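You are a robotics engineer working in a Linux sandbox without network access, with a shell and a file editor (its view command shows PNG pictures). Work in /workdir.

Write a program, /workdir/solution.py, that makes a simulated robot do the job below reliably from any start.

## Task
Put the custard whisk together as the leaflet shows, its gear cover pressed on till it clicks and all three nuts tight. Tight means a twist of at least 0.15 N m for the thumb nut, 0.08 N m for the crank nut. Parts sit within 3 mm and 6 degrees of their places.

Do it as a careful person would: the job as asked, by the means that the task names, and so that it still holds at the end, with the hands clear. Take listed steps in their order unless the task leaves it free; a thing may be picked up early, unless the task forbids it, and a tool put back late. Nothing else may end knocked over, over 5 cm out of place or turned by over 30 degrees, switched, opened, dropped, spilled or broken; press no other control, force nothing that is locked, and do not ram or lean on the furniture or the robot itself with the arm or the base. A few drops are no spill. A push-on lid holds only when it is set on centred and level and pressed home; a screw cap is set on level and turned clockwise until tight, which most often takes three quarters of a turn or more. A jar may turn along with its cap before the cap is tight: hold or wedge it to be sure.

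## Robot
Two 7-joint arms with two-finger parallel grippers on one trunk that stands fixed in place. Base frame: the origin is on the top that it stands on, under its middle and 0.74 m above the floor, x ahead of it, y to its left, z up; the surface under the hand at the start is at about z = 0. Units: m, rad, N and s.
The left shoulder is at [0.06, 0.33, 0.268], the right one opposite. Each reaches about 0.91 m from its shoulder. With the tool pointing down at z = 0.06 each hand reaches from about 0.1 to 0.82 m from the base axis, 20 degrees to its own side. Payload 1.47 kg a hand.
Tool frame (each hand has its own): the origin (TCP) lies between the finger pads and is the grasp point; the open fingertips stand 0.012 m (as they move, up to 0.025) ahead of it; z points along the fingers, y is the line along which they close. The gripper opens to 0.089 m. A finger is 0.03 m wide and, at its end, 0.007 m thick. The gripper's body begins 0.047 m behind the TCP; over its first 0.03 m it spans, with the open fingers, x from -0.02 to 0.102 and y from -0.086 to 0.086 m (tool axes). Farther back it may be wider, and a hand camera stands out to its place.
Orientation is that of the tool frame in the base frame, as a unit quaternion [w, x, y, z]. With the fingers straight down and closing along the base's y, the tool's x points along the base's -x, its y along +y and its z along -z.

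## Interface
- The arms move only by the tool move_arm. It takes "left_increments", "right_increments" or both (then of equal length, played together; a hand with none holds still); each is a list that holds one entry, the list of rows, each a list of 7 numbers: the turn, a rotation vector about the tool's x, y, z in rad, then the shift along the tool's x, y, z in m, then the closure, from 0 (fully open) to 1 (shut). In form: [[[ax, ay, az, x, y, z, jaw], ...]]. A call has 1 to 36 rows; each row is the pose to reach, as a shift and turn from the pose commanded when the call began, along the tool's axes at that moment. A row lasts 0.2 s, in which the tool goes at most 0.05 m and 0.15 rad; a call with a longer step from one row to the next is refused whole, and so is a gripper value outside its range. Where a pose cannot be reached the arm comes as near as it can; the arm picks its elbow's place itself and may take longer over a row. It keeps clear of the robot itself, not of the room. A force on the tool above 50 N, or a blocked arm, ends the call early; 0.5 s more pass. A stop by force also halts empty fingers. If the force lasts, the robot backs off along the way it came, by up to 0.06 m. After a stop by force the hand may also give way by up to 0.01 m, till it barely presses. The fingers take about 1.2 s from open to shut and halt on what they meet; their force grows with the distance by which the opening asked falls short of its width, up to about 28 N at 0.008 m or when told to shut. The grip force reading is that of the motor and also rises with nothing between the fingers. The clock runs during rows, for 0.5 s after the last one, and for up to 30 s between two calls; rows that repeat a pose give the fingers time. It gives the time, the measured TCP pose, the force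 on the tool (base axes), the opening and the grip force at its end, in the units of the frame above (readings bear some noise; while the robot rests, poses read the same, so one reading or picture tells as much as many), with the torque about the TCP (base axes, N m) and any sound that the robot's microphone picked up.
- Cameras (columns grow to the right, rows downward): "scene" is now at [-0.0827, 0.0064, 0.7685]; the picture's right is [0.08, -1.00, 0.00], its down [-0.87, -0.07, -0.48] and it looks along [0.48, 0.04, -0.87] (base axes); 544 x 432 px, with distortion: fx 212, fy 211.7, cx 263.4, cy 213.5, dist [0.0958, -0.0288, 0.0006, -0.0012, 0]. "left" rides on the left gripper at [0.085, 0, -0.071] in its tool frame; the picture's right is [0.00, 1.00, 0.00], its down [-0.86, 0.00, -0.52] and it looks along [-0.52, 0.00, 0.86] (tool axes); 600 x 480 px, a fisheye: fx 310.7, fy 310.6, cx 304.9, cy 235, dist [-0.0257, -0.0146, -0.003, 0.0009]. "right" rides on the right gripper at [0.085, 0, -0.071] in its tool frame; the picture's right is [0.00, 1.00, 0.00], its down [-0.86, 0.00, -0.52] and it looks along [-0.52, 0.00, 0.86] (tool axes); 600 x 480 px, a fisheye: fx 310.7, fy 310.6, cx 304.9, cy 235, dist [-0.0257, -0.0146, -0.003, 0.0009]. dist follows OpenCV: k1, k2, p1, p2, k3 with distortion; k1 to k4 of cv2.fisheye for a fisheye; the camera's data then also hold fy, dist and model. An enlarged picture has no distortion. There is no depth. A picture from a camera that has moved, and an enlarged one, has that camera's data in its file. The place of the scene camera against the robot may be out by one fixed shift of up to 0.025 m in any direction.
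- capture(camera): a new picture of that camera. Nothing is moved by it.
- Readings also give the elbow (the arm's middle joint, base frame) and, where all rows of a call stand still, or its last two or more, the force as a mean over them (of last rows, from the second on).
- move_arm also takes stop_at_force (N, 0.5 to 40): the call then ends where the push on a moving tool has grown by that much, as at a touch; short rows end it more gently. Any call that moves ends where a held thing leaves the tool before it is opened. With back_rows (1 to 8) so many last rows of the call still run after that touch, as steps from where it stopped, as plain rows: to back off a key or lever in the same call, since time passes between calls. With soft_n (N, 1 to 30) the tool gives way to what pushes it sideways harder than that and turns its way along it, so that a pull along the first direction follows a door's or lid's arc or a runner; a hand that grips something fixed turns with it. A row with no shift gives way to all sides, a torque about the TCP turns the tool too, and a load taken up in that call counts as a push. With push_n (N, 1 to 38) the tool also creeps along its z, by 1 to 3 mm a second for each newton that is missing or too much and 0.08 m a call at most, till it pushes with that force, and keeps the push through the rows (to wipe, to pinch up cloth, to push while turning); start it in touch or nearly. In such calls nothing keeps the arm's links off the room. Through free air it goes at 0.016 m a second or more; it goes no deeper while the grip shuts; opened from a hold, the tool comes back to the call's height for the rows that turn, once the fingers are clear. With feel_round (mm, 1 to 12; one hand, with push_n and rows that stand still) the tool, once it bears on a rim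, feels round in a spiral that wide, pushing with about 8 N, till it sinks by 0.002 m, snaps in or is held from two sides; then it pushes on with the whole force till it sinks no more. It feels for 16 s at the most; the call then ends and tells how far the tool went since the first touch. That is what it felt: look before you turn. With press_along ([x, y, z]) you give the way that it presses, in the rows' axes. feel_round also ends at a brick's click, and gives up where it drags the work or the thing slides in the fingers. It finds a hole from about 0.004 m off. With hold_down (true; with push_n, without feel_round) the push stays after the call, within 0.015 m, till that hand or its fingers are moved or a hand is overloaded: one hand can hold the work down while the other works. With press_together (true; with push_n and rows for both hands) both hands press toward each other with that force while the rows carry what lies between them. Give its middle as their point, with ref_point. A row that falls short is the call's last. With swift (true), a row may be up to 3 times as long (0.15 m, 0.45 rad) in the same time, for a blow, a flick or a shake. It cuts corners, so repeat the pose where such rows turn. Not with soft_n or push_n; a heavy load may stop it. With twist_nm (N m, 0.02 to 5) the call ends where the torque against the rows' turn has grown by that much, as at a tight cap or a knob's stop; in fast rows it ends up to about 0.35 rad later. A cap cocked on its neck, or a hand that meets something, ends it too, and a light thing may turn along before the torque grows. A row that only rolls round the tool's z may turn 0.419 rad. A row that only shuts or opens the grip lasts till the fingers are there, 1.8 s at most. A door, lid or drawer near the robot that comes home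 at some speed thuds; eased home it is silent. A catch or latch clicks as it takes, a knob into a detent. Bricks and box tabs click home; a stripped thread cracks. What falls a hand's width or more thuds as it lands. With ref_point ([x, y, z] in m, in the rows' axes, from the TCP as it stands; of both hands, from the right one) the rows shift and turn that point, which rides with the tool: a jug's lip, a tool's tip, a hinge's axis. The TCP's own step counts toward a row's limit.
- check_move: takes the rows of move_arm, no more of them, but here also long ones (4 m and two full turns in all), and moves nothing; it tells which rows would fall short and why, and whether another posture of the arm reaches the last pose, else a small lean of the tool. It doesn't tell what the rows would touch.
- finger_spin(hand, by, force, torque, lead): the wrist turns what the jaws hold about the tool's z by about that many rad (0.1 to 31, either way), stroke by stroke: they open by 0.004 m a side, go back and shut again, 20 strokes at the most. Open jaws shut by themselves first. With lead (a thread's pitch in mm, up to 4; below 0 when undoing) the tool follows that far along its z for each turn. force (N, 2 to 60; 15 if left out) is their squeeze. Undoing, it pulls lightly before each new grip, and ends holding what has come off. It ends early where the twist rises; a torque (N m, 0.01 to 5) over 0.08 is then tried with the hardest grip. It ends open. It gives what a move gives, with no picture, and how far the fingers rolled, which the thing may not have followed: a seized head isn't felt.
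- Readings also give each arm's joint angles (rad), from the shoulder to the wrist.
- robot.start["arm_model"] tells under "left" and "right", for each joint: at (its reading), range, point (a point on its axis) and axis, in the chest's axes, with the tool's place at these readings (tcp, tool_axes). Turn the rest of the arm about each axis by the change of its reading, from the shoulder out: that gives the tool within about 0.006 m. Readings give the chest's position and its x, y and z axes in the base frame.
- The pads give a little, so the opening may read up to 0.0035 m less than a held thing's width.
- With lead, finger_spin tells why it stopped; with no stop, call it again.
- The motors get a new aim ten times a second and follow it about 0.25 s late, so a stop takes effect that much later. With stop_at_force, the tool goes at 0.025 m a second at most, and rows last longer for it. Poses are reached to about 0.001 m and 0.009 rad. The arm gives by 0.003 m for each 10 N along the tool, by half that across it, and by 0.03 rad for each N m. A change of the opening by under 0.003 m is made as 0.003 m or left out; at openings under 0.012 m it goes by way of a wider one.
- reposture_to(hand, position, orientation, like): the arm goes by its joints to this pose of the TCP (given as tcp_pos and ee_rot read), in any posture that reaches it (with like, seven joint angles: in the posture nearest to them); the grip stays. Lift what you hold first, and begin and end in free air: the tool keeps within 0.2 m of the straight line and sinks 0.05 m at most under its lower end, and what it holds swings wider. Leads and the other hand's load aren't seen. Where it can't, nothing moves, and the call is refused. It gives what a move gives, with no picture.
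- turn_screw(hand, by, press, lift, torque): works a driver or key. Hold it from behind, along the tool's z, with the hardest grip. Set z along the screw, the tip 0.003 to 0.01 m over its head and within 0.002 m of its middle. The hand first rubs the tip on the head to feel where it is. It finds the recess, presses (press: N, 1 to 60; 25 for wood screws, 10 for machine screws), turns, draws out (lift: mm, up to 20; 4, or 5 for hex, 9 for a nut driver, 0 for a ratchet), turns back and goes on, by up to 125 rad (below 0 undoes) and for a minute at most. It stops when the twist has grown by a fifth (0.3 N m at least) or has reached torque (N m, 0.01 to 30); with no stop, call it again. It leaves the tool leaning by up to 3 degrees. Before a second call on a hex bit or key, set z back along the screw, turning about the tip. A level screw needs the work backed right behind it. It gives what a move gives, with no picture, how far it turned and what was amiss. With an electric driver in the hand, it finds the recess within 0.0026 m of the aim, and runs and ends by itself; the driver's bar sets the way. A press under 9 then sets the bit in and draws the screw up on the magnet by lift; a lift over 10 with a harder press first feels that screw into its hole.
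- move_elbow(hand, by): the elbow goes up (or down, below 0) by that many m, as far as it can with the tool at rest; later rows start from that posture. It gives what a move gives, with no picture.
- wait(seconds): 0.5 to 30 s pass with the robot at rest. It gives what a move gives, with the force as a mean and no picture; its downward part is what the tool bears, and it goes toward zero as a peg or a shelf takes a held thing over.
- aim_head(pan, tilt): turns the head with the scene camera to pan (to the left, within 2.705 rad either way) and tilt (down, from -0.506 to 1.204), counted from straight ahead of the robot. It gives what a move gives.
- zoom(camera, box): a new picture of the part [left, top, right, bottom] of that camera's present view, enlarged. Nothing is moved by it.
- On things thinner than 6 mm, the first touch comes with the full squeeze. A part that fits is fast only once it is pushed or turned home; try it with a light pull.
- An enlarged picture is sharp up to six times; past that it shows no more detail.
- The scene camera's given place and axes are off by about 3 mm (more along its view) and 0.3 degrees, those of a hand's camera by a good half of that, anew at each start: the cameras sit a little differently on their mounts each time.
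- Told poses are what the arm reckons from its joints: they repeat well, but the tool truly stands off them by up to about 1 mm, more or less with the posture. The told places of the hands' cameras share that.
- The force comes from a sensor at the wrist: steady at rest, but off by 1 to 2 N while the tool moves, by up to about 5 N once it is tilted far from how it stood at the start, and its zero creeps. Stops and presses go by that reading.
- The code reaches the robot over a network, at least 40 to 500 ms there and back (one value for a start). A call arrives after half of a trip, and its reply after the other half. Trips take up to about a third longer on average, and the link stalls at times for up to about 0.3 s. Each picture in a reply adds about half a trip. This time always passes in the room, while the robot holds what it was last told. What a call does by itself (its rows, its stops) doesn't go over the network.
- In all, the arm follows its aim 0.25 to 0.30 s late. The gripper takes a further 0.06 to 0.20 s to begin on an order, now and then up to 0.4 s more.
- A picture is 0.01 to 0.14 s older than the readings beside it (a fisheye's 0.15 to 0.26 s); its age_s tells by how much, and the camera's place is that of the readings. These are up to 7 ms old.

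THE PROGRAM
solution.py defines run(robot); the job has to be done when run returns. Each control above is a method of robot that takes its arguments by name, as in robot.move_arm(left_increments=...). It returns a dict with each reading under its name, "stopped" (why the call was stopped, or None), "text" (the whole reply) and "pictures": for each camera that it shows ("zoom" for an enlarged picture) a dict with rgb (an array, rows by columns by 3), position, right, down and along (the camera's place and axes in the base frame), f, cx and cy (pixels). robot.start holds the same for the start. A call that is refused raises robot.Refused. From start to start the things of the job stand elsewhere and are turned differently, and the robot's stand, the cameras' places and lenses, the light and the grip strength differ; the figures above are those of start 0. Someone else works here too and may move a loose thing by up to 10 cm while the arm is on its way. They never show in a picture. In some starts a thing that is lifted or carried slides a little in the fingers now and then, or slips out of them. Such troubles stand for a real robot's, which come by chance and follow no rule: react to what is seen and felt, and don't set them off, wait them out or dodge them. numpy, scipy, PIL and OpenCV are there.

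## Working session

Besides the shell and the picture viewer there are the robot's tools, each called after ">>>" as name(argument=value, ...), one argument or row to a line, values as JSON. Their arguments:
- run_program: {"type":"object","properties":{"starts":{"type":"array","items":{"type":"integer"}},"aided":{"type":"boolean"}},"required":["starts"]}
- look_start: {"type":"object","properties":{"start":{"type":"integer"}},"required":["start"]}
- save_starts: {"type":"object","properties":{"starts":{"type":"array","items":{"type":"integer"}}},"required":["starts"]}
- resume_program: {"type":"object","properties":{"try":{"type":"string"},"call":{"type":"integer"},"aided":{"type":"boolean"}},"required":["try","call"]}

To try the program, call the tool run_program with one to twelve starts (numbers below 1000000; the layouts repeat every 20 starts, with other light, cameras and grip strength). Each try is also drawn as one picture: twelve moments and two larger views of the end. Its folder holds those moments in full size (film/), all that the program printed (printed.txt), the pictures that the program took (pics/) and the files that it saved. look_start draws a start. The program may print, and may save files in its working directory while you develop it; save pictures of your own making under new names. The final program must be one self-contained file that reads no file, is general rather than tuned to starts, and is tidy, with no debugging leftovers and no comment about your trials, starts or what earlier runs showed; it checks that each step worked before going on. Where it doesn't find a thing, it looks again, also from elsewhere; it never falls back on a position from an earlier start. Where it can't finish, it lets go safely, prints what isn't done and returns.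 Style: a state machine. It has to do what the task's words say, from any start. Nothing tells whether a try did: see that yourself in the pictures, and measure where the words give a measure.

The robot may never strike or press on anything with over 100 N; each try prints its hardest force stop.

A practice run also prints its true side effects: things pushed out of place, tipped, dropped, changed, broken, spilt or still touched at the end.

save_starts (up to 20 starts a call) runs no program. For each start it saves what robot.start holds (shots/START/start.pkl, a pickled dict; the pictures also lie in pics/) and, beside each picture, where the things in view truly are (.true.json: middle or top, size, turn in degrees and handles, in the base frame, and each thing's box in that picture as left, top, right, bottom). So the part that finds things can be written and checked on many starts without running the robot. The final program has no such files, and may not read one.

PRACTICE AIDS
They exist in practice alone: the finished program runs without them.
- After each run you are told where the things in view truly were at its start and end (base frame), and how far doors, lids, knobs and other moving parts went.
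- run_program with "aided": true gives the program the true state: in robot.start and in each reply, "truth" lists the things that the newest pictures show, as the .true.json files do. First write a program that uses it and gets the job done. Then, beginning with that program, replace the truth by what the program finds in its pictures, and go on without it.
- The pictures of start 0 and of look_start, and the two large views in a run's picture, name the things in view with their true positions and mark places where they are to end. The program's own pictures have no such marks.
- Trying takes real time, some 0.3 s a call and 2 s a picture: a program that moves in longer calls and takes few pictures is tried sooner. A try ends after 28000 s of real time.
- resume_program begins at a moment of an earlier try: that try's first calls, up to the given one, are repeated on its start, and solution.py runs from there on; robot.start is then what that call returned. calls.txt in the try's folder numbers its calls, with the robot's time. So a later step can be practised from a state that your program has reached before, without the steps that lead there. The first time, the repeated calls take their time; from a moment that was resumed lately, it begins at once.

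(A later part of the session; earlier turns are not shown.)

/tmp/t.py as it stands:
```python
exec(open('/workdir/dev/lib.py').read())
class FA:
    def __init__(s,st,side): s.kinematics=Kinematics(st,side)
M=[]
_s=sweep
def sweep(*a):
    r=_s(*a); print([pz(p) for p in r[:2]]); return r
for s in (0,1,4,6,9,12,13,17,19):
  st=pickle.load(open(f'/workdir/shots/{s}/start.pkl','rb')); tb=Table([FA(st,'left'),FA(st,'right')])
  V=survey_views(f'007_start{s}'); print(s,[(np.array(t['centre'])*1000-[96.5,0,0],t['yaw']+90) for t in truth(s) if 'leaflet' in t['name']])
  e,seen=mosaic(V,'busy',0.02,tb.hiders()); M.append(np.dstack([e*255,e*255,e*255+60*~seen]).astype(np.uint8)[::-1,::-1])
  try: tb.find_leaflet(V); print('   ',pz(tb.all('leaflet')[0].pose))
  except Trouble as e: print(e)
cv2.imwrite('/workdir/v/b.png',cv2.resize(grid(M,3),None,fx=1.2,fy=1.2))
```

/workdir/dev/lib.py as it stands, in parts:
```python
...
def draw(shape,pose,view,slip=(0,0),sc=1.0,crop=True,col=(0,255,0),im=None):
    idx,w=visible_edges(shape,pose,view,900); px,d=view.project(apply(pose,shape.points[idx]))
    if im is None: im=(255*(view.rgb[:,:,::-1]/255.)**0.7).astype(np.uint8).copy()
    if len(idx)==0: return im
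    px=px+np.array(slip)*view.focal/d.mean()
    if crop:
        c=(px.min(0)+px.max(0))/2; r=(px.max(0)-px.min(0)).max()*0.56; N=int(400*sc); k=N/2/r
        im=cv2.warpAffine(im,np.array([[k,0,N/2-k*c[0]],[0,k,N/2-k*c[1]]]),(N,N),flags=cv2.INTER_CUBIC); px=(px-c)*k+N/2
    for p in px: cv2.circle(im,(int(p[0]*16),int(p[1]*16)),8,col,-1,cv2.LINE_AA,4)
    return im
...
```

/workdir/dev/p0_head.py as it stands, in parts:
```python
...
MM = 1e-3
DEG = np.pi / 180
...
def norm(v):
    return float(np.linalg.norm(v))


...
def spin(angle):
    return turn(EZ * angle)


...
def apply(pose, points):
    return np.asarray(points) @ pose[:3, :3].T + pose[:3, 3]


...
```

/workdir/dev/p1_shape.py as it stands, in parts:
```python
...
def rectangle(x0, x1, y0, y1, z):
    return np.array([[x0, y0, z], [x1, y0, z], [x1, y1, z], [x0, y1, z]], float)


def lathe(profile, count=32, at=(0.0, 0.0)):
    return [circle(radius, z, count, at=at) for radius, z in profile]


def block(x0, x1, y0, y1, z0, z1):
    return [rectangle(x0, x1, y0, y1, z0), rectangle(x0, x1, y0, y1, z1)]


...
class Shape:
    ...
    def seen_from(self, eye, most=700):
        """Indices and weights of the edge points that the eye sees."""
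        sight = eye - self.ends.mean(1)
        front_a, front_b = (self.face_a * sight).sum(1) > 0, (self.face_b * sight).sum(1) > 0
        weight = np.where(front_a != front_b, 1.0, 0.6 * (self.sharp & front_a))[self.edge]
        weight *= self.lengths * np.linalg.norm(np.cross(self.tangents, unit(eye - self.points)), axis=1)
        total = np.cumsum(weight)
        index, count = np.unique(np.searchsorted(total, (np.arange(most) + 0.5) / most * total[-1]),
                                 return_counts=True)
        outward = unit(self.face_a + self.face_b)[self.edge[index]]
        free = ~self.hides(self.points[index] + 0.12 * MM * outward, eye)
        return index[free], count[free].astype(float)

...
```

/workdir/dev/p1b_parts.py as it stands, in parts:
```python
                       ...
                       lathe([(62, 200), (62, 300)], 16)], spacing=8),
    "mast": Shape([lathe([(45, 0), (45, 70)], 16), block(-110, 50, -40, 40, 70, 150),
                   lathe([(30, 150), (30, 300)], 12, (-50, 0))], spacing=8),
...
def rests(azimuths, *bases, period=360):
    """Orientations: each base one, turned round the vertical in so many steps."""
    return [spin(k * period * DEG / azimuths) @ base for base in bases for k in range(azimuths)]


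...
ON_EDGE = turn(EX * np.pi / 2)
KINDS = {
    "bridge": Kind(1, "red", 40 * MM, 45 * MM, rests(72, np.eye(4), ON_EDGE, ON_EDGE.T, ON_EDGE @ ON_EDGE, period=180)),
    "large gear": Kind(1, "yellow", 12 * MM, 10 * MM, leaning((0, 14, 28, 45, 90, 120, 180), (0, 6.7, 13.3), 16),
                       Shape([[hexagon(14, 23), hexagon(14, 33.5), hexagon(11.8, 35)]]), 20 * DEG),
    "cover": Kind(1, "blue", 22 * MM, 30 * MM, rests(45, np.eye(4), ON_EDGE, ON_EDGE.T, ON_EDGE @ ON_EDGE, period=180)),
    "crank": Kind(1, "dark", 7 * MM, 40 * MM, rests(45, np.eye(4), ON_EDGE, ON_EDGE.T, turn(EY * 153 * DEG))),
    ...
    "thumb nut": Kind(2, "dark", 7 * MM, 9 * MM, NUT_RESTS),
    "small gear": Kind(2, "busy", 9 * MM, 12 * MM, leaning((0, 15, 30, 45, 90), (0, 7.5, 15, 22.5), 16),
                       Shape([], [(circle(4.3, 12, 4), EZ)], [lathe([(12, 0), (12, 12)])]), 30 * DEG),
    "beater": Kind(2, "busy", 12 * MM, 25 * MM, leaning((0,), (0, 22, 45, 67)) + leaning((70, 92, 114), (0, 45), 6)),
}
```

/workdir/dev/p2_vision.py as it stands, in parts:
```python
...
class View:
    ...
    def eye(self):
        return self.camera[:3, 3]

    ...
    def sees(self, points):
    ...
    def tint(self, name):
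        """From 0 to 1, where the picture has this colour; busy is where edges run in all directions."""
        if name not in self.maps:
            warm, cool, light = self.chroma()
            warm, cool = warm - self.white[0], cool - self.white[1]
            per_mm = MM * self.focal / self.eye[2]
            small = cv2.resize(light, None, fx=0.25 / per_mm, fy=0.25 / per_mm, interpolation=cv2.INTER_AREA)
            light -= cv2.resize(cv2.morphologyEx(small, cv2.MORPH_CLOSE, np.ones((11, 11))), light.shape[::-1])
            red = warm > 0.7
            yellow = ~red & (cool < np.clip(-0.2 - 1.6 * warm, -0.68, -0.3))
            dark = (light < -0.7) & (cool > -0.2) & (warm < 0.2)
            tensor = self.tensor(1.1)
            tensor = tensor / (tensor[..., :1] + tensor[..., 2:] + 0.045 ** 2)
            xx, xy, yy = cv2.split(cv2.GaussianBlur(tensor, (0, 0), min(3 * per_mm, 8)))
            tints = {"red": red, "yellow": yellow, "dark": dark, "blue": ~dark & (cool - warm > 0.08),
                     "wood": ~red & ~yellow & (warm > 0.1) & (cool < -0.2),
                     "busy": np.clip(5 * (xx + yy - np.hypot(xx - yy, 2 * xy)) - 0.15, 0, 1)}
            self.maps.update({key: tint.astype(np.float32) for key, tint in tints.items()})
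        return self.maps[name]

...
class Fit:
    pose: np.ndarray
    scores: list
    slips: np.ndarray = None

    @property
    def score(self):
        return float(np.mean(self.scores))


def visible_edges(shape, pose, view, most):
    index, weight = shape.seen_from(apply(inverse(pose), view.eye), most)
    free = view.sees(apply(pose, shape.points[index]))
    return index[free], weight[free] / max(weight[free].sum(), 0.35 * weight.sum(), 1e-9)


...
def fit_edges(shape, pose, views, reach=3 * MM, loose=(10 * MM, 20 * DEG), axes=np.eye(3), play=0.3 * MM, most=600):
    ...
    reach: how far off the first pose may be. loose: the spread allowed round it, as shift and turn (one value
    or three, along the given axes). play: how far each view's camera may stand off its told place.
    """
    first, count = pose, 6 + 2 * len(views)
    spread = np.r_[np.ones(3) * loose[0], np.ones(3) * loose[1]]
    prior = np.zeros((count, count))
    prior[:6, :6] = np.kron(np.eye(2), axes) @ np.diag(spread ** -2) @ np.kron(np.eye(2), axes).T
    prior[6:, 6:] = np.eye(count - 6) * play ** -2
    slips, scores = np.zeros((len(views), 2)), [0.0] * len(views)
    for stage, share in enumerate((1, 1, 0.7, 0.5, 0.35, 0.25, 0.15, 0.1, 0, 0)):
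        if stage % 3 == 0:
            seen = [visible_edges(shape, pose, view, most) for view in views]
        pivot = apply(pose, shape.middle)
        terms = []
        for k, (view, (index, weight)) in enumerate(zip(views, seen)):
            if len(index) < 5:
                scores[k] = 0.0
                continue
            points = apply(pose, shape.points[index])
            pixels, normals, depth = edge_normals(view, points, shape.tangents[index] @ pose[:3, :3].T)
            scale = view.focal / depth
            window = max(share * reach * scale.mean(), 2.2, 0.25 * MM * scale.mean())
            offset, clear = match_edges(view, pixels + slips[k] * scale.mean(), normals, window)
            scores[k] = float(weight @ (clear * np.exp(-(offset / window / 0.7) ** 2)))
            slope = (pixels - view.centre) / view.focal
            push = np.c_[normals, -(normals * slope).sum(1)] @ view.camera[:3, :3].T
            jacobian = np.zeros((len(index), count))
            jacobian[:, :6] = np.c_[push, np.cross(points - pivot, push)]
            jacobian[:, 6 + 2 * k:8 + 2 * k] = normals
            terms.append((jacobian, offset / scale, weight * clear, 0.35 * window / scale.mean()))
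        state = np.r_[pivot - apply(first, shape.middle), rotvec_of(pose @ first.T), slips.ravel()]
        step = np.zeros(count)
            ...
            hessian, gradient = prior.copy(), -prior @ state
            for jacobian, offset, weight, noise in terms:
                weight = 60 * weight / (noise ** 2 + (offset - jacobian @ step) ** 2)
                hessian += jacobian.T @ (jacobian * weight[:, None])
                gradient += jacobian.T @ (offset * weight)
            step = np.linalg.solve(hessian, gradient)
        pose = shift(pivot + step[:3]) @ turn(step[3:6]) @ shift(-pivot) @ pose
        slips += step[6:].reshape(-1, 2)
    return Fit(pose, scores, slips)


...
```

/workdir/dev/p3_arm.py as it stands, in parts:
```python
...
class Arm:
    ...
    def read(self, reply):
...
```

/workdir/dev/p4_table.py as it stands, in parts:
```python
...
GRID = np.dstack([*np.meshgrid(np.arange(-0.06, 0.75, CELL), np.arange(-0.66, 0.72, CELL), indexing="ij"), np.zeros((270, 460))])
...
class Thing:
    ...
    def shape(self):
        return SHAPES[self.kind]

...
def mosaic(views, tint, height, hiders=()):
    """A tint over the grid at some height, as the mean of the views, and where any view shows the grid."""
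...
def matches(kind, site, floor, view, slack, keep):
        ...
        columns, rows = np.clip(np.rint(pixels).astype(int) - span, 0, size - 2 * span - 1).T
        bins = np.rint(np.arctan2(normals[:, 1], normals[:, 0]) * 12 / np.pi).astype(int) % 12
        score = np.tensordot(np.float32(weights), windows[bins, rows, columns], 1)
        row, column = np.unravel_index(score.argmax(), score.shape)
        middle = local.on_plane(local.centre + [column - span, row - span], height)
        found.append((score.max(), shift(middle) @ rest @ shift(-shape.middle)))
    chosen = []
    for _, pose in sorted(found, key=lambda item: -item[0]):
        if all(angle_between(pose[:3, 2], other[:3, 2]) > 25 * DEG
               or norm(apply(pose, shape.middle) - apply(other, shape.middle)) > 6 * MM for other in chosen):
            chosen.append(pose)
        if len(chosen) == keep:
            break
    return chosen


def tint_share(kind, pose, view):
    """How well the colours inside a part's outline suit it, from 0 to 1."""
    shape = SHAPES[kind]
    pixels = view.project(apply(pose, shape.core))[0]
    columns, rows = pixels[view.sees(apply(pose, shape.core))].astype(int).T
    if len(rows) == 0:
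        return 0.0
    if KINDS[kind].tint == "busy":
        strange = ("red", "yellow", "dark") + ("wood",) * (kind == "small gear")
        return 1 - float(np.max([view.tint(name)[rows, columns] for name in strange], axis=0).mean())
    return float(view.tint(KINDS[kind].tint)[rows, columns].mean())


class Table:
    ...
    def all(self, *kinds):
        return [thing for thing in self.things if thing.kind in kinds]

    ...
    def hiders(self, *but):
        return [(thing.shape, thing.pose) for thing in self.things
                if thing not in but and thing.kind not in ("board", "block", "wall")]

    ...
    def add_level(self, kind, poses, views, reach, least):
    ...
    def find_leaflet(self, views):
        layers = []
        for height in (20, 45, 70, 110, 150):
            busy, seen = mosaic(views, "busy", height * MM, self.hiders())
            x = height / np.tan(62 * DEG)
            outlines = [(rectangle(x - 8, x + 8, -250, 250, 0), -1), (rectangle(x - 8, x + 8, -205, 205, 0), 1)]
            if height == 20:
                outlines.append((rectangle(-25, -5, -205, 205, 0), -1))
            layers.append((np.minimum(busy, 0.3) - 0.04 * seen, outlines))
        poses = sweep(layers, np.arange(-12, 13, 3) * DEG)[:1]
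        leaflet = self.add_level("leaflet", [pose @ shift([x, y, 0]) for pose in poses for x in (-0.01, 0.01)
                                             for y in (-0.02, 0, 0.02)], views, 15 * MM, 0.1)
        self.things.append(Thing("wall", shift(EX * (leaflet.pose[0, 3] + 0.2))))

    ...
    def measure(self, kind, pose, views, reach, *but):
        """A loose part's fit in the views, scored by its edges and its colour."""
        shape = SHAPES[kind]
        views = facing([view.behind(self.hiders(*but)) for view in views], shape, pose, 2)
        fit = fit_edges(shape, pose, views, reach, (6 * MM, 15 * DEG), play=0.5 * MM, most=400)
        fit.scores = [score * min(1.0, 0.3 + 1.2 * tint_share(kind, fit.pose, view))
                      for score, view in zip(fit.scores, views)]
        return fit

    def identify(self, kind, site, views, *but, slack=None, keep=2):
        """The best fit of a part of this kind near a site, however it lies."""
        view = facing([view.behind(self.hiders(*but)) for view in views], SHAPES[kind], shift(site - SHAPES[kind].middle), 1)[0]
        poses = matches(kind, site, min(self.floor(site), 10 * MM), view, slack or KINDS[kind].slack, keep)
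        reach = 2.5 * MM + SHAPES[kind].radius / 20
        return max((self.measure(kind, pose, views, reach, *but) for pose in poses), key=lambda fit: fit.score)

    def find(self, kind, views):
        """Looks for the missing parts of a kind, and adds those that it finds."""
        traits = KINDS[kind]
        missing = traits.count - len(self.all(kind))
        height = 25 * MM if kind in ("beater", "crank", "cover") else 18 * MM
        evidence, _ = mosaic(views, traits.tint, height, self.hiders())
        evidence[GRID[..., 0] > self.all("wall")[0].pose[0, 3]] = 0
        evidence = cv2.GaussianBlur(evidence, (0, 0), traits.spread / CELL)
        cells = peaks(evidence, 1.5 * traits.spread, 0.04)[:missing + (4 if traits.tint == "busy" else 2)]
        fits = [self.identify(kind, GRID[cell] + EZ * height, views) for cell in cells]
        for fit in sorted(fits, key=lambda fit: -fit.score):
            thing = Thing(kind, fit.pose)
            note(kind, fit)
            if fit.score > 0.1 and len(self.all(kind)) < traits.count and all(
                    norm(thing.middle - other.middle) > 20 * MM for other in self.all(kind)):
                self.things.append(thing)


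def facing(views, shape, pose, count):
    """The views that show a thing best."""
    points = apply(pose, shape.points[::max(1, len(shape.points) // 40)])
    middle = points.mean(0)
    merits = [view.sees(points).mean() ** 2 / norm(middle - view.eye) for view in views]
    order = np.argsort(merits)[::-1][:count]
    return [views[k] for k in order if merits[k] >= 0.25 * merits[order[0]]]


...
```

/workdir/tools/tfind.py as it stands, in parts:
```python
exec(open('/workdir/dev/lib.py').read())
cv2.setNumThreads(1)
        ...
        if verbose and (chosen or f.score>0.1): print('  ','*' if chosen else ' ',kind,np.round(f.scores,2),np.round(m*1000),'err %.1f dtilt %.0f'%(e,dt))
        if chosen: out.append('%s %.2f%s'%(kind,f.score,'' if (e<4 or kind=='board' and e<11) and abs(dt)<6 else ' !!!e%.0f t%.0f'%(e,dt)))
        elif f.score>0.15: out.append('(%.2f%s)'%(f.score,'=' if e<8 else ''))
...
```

View /workdir/v/b.png

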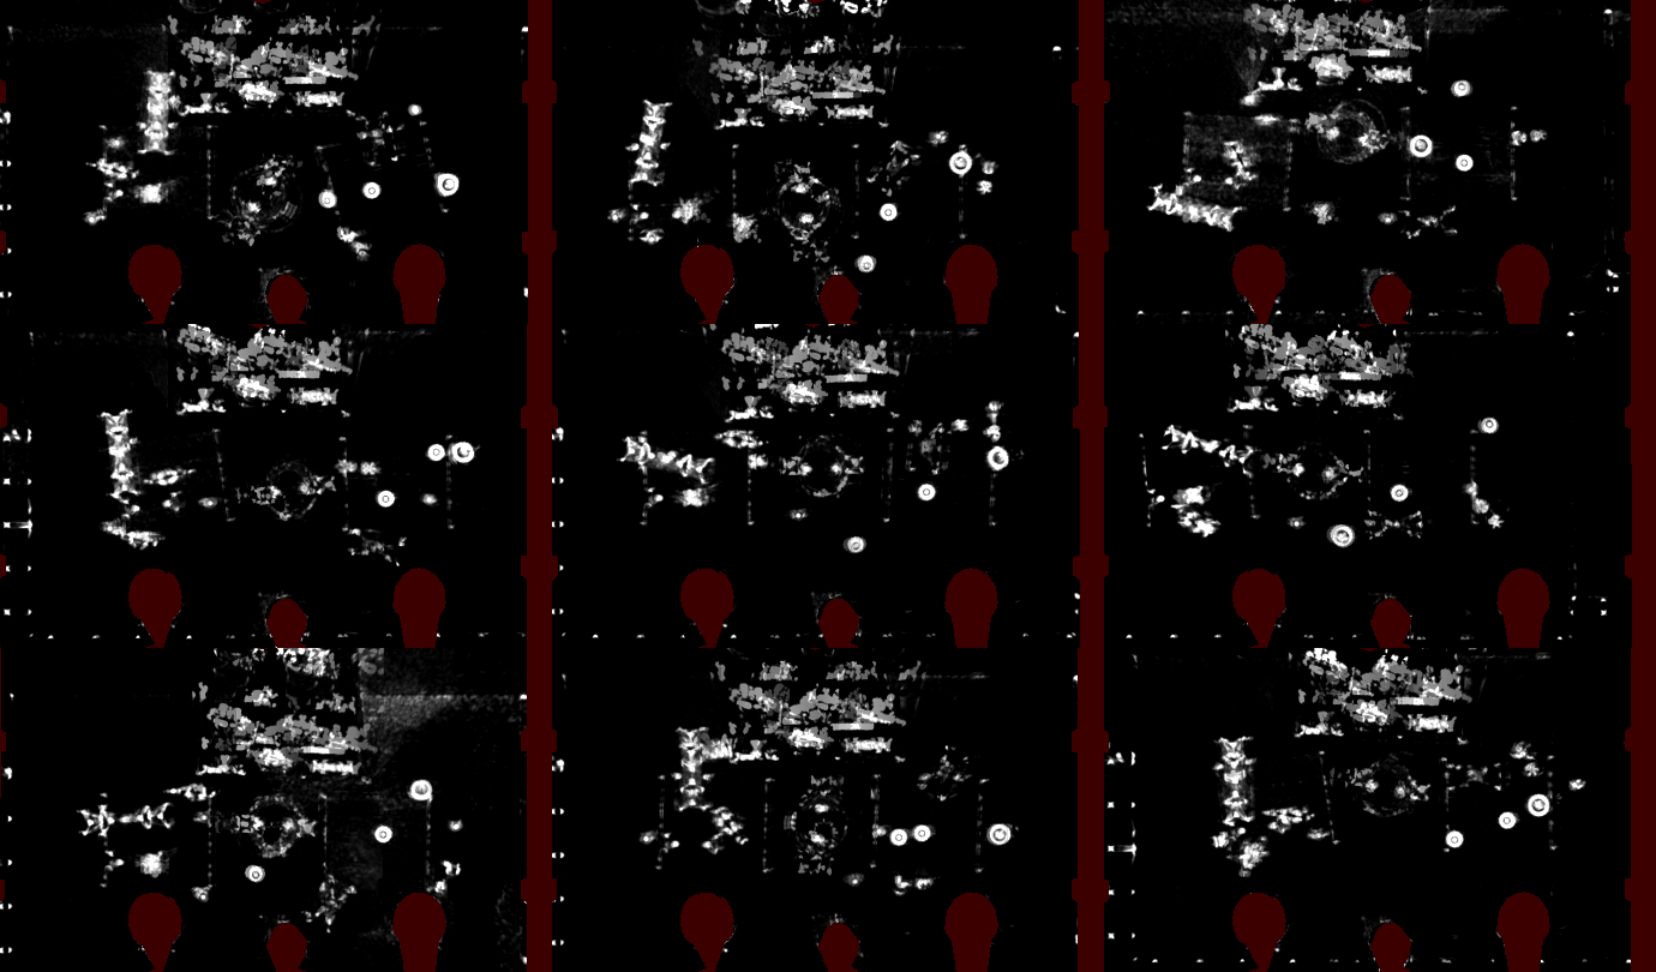

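```bash
cd /workdir && python3 - <<'E'
s=open('dev/p4_table.py').read()
a=s.index("        layers = []\n"); b=s.index("        self.things.append(Thing(\"wall\"")
s=s[:a]+'''        """By its two red drawings of the finished whisk, and the print above them."""
        layers = []
        for height, y0, y1 in ((42, -176, -72), (58, -27, 71)):
            x = height / np.tan(62 * DEG)
            layers.append((mosaic(views, "red", height * MM, self.hiders())[0],
                           [(rectangle(x - 24, x + 24, y0 - 20, y1 + 20, 0), -0.5), (rectangle(x - 9, x + 9, y0, y1, 0), 1)]))
        layers.append((mosaic(views, "busy", 0.115, self.hiders())[0], [(rectangle(50, 72, -200, 200, 0), 0.25)]))
        poses = [pose @ spin(yaw * DEG) for pose in sweep(layers, np.arange(-12, 13, 2) * DEG)[:2] for yaw in (-2, 2)]
        leaflet = self.add_level("leaflet", poses, views, 10 * MM, 0.12)
'''+s[b:]
open('dev/p4_table.py','w').write(s)
s=open('dev/p1b_parts.py').read()
s=s.replace("lathe([(45, 0), (45, 70)], 16), block(-110, 50, -40, 40, 70, 150)","lathe([(50, 0), (50, 70)], 16), block(-110, 55, -45, 55, 70, 150)")
open('dev/p1b_parts.py','w').write(s)
E
python3 /tmp/t.py 2>&1 | head -40; python3 tools/tfind.py 007_start19 -v -i
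```

```text
0 [(array([466.5,  50. , 133. ]), 0.0)]
['[468.  48.   0.] t0.0 y0.0', '[339. 309.   0.] t0.0 y-4.0']
    [468.1  49.4  -0.4] t0.1 y0.2
1 [(array([434.5,  97. , 133. ]), 1.0)]
['[435.  96.   0.] t0.0 y2.0', '[300. 621.   0.] t0.0 y-8.0']
    [435.3  94.1  -0.6] t0.1 y0.7
4 [(array([527.5, 128. , 133. ]), 0.0)]
['[519. 132.   0.] t0.0 y-4.0', '[204. 546.   0.] t0.0 y-12.0']
    [523.5 129.7   0.9] t0.2 y-0.6
6 [(array([529.5,  59. , 133. ]), -1.0)]
['[525.  60.   0.] t0.0 y-4.0', '[300. 381.   0.] t0.0 y-4.0']
    [530.9  60.2  -0.5] t0.2 y-1.1
9 [(array([515.5,  74. , 133. ]), 2.0)]
['[513.  72.   0.] t0.0 y-2.0', '[366. 477.   0.] t0.0 y-10.0']
    [516.6  70.4   0.1] t0.3 y0.7
12 [(array([528.5, 185. , 133. ]), -3.0)]
['[528. 192.   0.] t0.0 y-2.0', '[366. 381.   0.] t0.0 y4.0']
    [529.6 191.1   0.5] t0.4 y-2.3
13 [(array([427.5,   5. , 133. ]), -3.0)]
['[426.  12.   0.] t0.0 y-2.0', '[273. 441.   0.] t0.0 y8.0']
    [426.1   9.3  -0.1] t0.1 y-2.8
17 [(array([470.5,  59. , 133. ]), 1.0)]
['[474.  54.   0.] t0.0 y0.0', '[402. 351.   0.] t0.0 y-12.0']
    [471.1  56.8   0.2] t0.3 y0.7
19 [(array([526.5,  21. , 133. ]), -2.0)]
['[516.  24.   0.] t0.0 y4.0', '[291. 369.   0.] t0.0 y-12.0']
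    [523.8  26.    0.5] t0.0 y-0.6
007_start19 fixtures 6.9 parts 15.0
   * leaflet [0.42 0.2 ] [621.  25. 133.] err 4.6 dtilt 0
   * jar [0.55 0.6 ] [397.  10.  59.] err 5.8 dtilt 0
   * board [0.75 0.72] [ 360. -268.    5.] err 4.6 dtilt 0
   * board [0.56 0.66] [356. 289.   4.] err 10.2 dtilt 0
   * block [0.51 0.31 0.51] [298. 341.  18.] err 0.0 dtilt 0
   * bridge [0.7  0.61] [419. 391.  40.] err 2.1 dtilt 0
   * large gear [0.37 0.36] [ 355. -369.   27.] err 3.0 dtilt 8
     large gear [0.14] [ 402. -458.   18.] err 98.3 dtilt 111
   * cover [0.61 0.74] [ 423. -207.   24.] err 4.6 dtilt 179
     cover [0.11] [296. 669.  11.] err 890.2 dtilt 177
   * crank [0.65 0.61] [ 466. -339.   32.] err 4.5 dtilt 1
     crank [0.29 0.29] [294. 430.   8.] err 791.7 dtilt 84
   * crank nut [0.62] [ 410. -459.   -5.] err 14.1 dtilt 9
   * thumb nut [0.69 0.67] [281. 183.  20.] err 1.9 dtilt 1
   * thumb nut [0.65 0.61] [263. 431.  10.] err 2.9 dtilt 1
     thumb nut [0.13] [ 410. -465.    3.] err 662.5 dtilt 45
     thumb nut [0.13 0.13] [334. -37.  16.] err 228.5 dtilt 64
   * small gear [0.58 0.44] [ 317. -290.   17.] err 3.5 dtilt 5
   * small gear [0.42 0.47] [ 269. -160.   18.] err 3.3 dtilt 15
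     small gear [0.46 0.37] [336. 250.  28.] err 417.1 dtilt 87
     small gear [0.42 0.4 ] [324. 259.  29.] err 424.4 dtilt 89
     small gear [0.33] [241. 660.  17.] err 822.2 dtilt 94
     small gear [0.33 0.18] [224. 343.  26.] err 507.3 dtilt 86
   * beater [0.42 0.36] [330. 259.  28.] err 3.9 dtilt -2
   * beater [0.32 0.35] [231. 350.  27.] err 17.0 dtilt -45
     beater [0.26 0.19] [317. 376.  27.] err 102.8 dtilt 2
     beater [0.22] [487. 714.  21.] err 448.1 dtilt -58
     beater [0.19] [260. 645.  21.] err 291.8 dtilt -31
     beater [0.18 0.12] [271. 418.   7.] err 83.4 dtilt -24
   leaflet 0.31 !!!e5 t0; jar 0.58 !!!e6 t0; board 0.73; board 0.61; block 0.44; bridge 0.65; large gear 0.37 !!!e3 t8; cover 0.68 !!!e5 t179; crank 0.63 !!!e5 t1; (0.29); crank nut 0.62 !!!e14 t9; thumb nut 0.68; thumb nut 0.63; small gear 0.51; small gear 0.45 !!!e3 t15; (0.41); (0.41); (0.33); (0.26); beater 0.39; beater 0.33 !!!e17 t-45; (0.23); (0.22); (0.19) 
```

```bash
cd /workdir && python3 - <<'E'
s=open('dev/p1_shape.py').read()
s=s.replace('"""Indices and weights of the edge points that the eye sees."""','"""Indices of the edge points that the eye sees, and the length of edge (mm) that each stands for."""')
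s=s.replace("return index[free], count[free].astype(float)","return index[free], count[free] * total[-1] / most")
open('dev/p1_shape.py','w').write(s)

s=open('dev/p2_vision.py').read()
s=s.replace('''    scores: list
    slips: np.ndarray = None
''','''    scores: np.ndarray
    lengths: np.ndarray
    slips: np.ndarray
''')
s=s.replace('''        return float(np.mean(self.scores))
''','''        """The share of the edges in sight that were found."""
        return float(np.average(self.scores, weights=self.lengths + 1e-6))

    @property
    def support(self):
        """The length of edge found, less a toll on that looked for; this ranks poses of one part."""
        return float(np.mean(self.lengths * (self.scores - 0.25)))
''')
s=s.replace("return index[free], weight[free] / max(weight[free].sum(), 0.35 * weight.sum(), 1e-9)","length = max(weight[free].sum(), 0.3 * weight.sum(), 1e-9)\n    return index[free], weight[free] / length, length")
s=s.replace("[0.0] * len(views)","np.zeros(len(views))").replace("for k, (view, (index, weight)) in","for k, (view, (index, weight, _)) in").replace("return Fit(pose, scores, slips)","return Fit(pose, scores, np.array([length for _, _, length in seen]), slips)")
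s=s.replace("np.exp(-(offset / window / 0.7) ** 2)","np.exp(-(offset / window / 0.55) ** 2)")
s=s.replace('''"wood": ~red''','''"ivory": (light > -0.4) & (np.abs(warm) < 0.1) & (np.abs(cool) < 0.15),
                     "wood": ~red''')
open('dev/p2_vision.py','w').write(s)

s=open('dev/lib.py').read()
s=s.replace("idx,w=visible_edges","idx,w,_=visible_edges")
open('dev/lib.py','w').write(s)

s=open('dev/p1b_parts.py').read()
s=s.replace("rests(72, np.eye(4), ON_EDGE, ON_EDGE.T, ON_EDGE @ ON_EDGE, period=180)","rests(72, np.eye(4), period=180)").replace("rests(45, np.eye(4), ON_EDGE, ON_EDGE.T, ON_EDGE @ ON_EDGE, period=180)","rests(45, np.eye(4), period=180)")
s=s.replace("(0, 14, 28, 45, 90, 120, 180)","(0, 14, 28, 45, 120)")
a=s.index('    "small gear": Kind'); b=s.index('    "beater": Kind'); c=s.index('}\n',b)
s=s[:a]+s[b:c]+s[a:b]+s[c:]
open('dev/p1b_parts.py','w').write(s)

s=open('dev/p4_table.py').read()
s=s.replace("> 25 * DEG","> 12 * DEG")
s=s.replace('''    if KINDS[kind].tint == "busy":
        strange = ("red", "yellow", "dark") + ("wood",) * (kind == "small gear")
        return 1 - float(np.max([view.tint(name)[rows, columns] for name in strange], axis=0).mean())
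    return float(view.tint(KINDS[kind].tint)[rows, columns].mean())
''','''    if kind == "beater":
        return 1 - float(np.mean(view.tint("red")[rows, columns]))
    return float(view.tint("ivory" if kind == "small gear" else KINDS[kind].tint)[rows, columns].mean())
''')
s=s.replace('''(6 * MM, 15 * DEG), play=0.5 * MM, most=400)
        fit.scores = [score * min(1.0, 0.3 + 1.2 * tint_share(kind, fit.pose, view))
                      for score, view in zip(fit.scores, views)]
''','''((6 * MM, 6 * MM, 6 * MM if len(views) > 1 else MM), 15 * DEG),
                        play=0.7 * MM, most=400)
        fit.scores *= min(1.0, 0.3 + 1.1 * max(tint_share(kind, fit.pose, view) for view in views))
''')
s=s.replace("keep=2","keep=3").replace("for pose in poses), key=lambda fit: fit.score)","for pose in poses), key=lambda fit: fit.support)")
open('dev/p4_table.py','w').write(s)
s=open('tools/tfind.py').read()
s=s.replace("(e<4 or kind=='board' and e<11) and abs(dt)<6","(e<7 or kind in ('board','jar','leaflet') and e<12) and abs(dt)<10")
open('tools/tfind.py','w').write(s)
E
export OMP_NUM_THREADS=1 OPENBLAS_NUM_THREADS=1; (python3 tools/tfind.py 007_start{0,1,4,6,9} > /tmp/a.txt 2>&1 & python3 tools/tfind.py 007_start{12,13,17,19} > /tmp/b.txt 2>&1; wait); cat /tmp/a.txt /tmp/b.txt
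```

```text
007_start0 fixtures 6.3 parts 14.1
   leaflet 0.52; jar 0.56; board 0.63; board 0.58; block 0.26; bridge 0.69; large gear 0.37; cover 0.68; (0.67=); (0.22); crank 0.63; (0.19); (0.18); crank nut 0.67 !!!e7 t-164; thumb nut 0.70; thumb nut 0.70 !!!e1078 t116; (0.68=); beater 0.41; beater 0.39; (0.17); (0.17); (0.16); small gear 0.44; small gear 0.41; (0.31); (0.27) 
007_start1 fixtures 6.6 parts 13.9
   leaflet 0.53; jar 0.53; board 0.55; board 0.59; block 0.27; bridge 0.59; large gear 0.30; cover 0.54 !!!e453 t12; (0.49); (0.47); crank 0.61; (0.22); (0.21); crank nut 0.55; (0.34); (0.17); thumb nut 0.70; thumb nut 0.64; (0.19); (0.19); beater 0.45; beater 0.26 !!!e97 t94; (0.24); (0.16); small gear 0.42; small gear 0.38; (0.27) 
007_start4 fixtures 6.7 parts 14.5
   leaflet 0.42; jar 0.46; board 0.69; board 0.43; block 0.45; bridge 0.43 !!!e11 t-7; large gear 0.33; cover 0.53 !!!e7 t4; (0.50); (0.49); crank 0.52; (0.22); (0.19); crank nut 0.60; (0.16); thumb nut 0.67 !!!e8 t2; thumb nut 0.57 !!!e8 t-163; (0.20); (0.19); beater 0.49; beater 0.42; (0.42=); (0.26); small gear 0.40; small gear 0.34; (0.24); (0.16) 
007_start6 fixtures 6.3 parts 12.7
   leaflet 0.46; jar 0.62; board 0.73; board 0.62; block 0.43; bridge 0.62; large gear 0.25; cover 0.62; (0.62=); crank 0.60; (0.21); (0.17); crank nut 0.63; thumb nut 0.67; thumb nut 0.66; (0.21); (0.15); beater 0.43; beater 0.40; (0.21); (0.19); small gear 0.47; small gear 0.39 !!!e2 t15; (0.31); (0.24) 
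007_start9 fixtures 6.0 parts 12.2
   leaflet 0.36; jar 0.54; board 0.60; board 0.62; block 0.47; bridge 0.64; large gear 0.26; cover 0.65; (0.65=); (0.27); crank 0.56; (0.20); crank nut 0.42 !!!e7 t-73; thumb nut 0.74 !!!e839 t116; thumb nut 0.67; (0.49=); beater 0.48; beater 0.44; (0.35=); (0.16); small gear 0.42; small gear 0.35; (0.25) 
007_start12 fixtures 6.3 parts 14.6
   leaflet 0.47; jar 0.61; board 0.66; board 0.56; block 0.51; bridge 0.64; large gear 0.37; cover 0.40 !!!e486 t7; (0.34); crank 0.57; (0.25); crank nut 0.52; thumb nut 0.68; thumb nut 0.64; (0.17); beater 0.45; beater 0.38; (0.27); (0.18); small gear 0.47; small gear 0.34; (0.17) 
007_start13 fixtures 6.7 parts 14.0
   leaflet 0.50; jar 0.57; board 0.55; board 0.59; block 0.32; bridge 0.63; large gear 0.24; cover 0.60; (0.22); crank 0.54; (0.23); (0.19); crank nut 0.65 !!!e3 t19; (0.31); (0.16); thumb nut 0.68 !!!e864 t114; thumb nut 0.67; (0.63=); (0.23); beater 0.47; (0.46=); beater 0.45; small gear 0.42; small gear 0.40; (0.39) 
007_start17 fixtures 6.5 parts 13.6
   leaflet 0.52; jar 0.55; board 0.50; board 0.59; block 0.31; bridge 0.66; large gear 0.31; cover 0.68; crank 0.56; (0.18); crank nut 0.57; thumb nut 0.68; thumb nut 0.59; (0.24); beater 0.43; beater 0.40; (0.28); (0.25); (0.17); (0.16); small gear 0.46; small gear 0.45 !!!e5 t12; (0.29); (0.27) 
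007_start19 fixtures 6.3 parts 11.9
   leaflet 0.28; jar 0.51; board 0.71; board 0.57; block 0.41; bridge 0.61; large gear 0.34; cover 0.65; crank 0.59; (0.26); crank nut 0.44; thumb nut 0.63; thumb nut 0.60; (0.16); beater 0.35; beater 0.30 !!!e17 t-45; (0.17); (0.15); small gear 0.47; small gear 0.42; (0.31) 
```

```bash
cd /workdir && python3 - <<'E'
s=open('dev/p2_vision.py').read()
s=s.replace("    length = max(weight[free].sum(), 0.3 * weight.sum(), 1e-9)\n","    length = max(weight[free].sum(), least * weight.sum(), 1e-9)\n").replace("def visible_edges(shape, pose, view, most):","def visible_edges(shape, pose, view, most, least=0.3):")
open('dev/p2_vision.py','w').write(s)
s=open('dev/p4_table.py').read()
s=s.replace('''        evidence[GRID[..., 0] > self.all("wall")[0].pose[0, 3]] = 0
''','''        x, y = self.all("leaflet")[0].pose[:2, 3]
        evidence[(GRID[..., 0] > x + 0.2) | (np.abs(GRID[..., 1] - y) > 0.6)] = 0
''')
s=s.replace('''        fit.scores *= min(1.0, 0.3 + 1.1 * max(tint_share(kind, fit.pose, view) for view in views))
''','''        fit.scores *= min(1.0, 0.3 + 1.1 * max(tint_share(kind, fit.pose, view) for view in views))
        fit.scores *= min(1.0, max(share_seen(shape, fit.pose, view) for view in views) / 0.7)
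''')
s=s.replace('''    points = apply(pose, shape.points[::max(1, len(shape.points) // 40)])
    middle = points.mean(0)
    merits = [view.sees(points).mean() ** 2 / norm(middle - view.eye) for view in views]
''','''    merits = [share_seen(shape, pose, view) ** 2 / norm(apply(pose, shape.middle) - view.eye) for view in views]
''').replace('''def facing(''','''def share_seen(shape, pose, view):
    return float(view.sees(apply(pose, shape.points[::max(1, len(shape.points) // 40)])).mean())


def facing(''')
open('dev/p4_table.py','w').write(s)
E
export OMP_NUM_THREADS=1; python3 tools/tfind.py 007_start1 -v -i | grep -E "beater|gear"
```

```text
   * large gear [0.31 0.28] [ 340. -302.   26.] err 2.2 dtilt 6
   * beater [0.39 0.51] [187. 236.  53.] err 3.5 dtilt 1
   * beater [0.25 0.28] [236. 472.  25.] err 96.9 dtilt 94
     beater [0.27 0.22] [371. 509.  24.] err 192.9 dtilt 88
     beater [0.29 0.18] [241. 408.  35.] err 37.7 dtilt 80
     beater [0.17 0.09] [ 231. -122.   33.] err 364.3 dtilt 114
     beater [0.12 0.1 ] [ 91. -57.  22.] err 312.5 dtilt 98
   * small gear [0.4  0.44] [ 217. -123.   15.] err 1.9 dtilt 2
   * small gear [0.37 0.39] [ 79. -66.   5.] err 2.1 dtilt 2
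     small gear [0.22 0.23] [388. 519.  24.] err 662.8 dtilt 99
     small gear [0.18 0.09] [183. 246.  27.] err 330.9 dtilt 85
   leaflet 0.53; jar 0.53; board 0.55; board 0.59; block 0.27; bridge 0.59; large gear 0.30; cover 0.60; crank 0.61; (0.22); (0.21); crank nut 0.55; (0.34); (0.17); thumb nut 0.70; thumb nut 0.64; beater 0.45; beater 0.26 !!!e97 t94; (0.25); (0.24); small gear 0.42; small gear 0.38; (0.22) 
```

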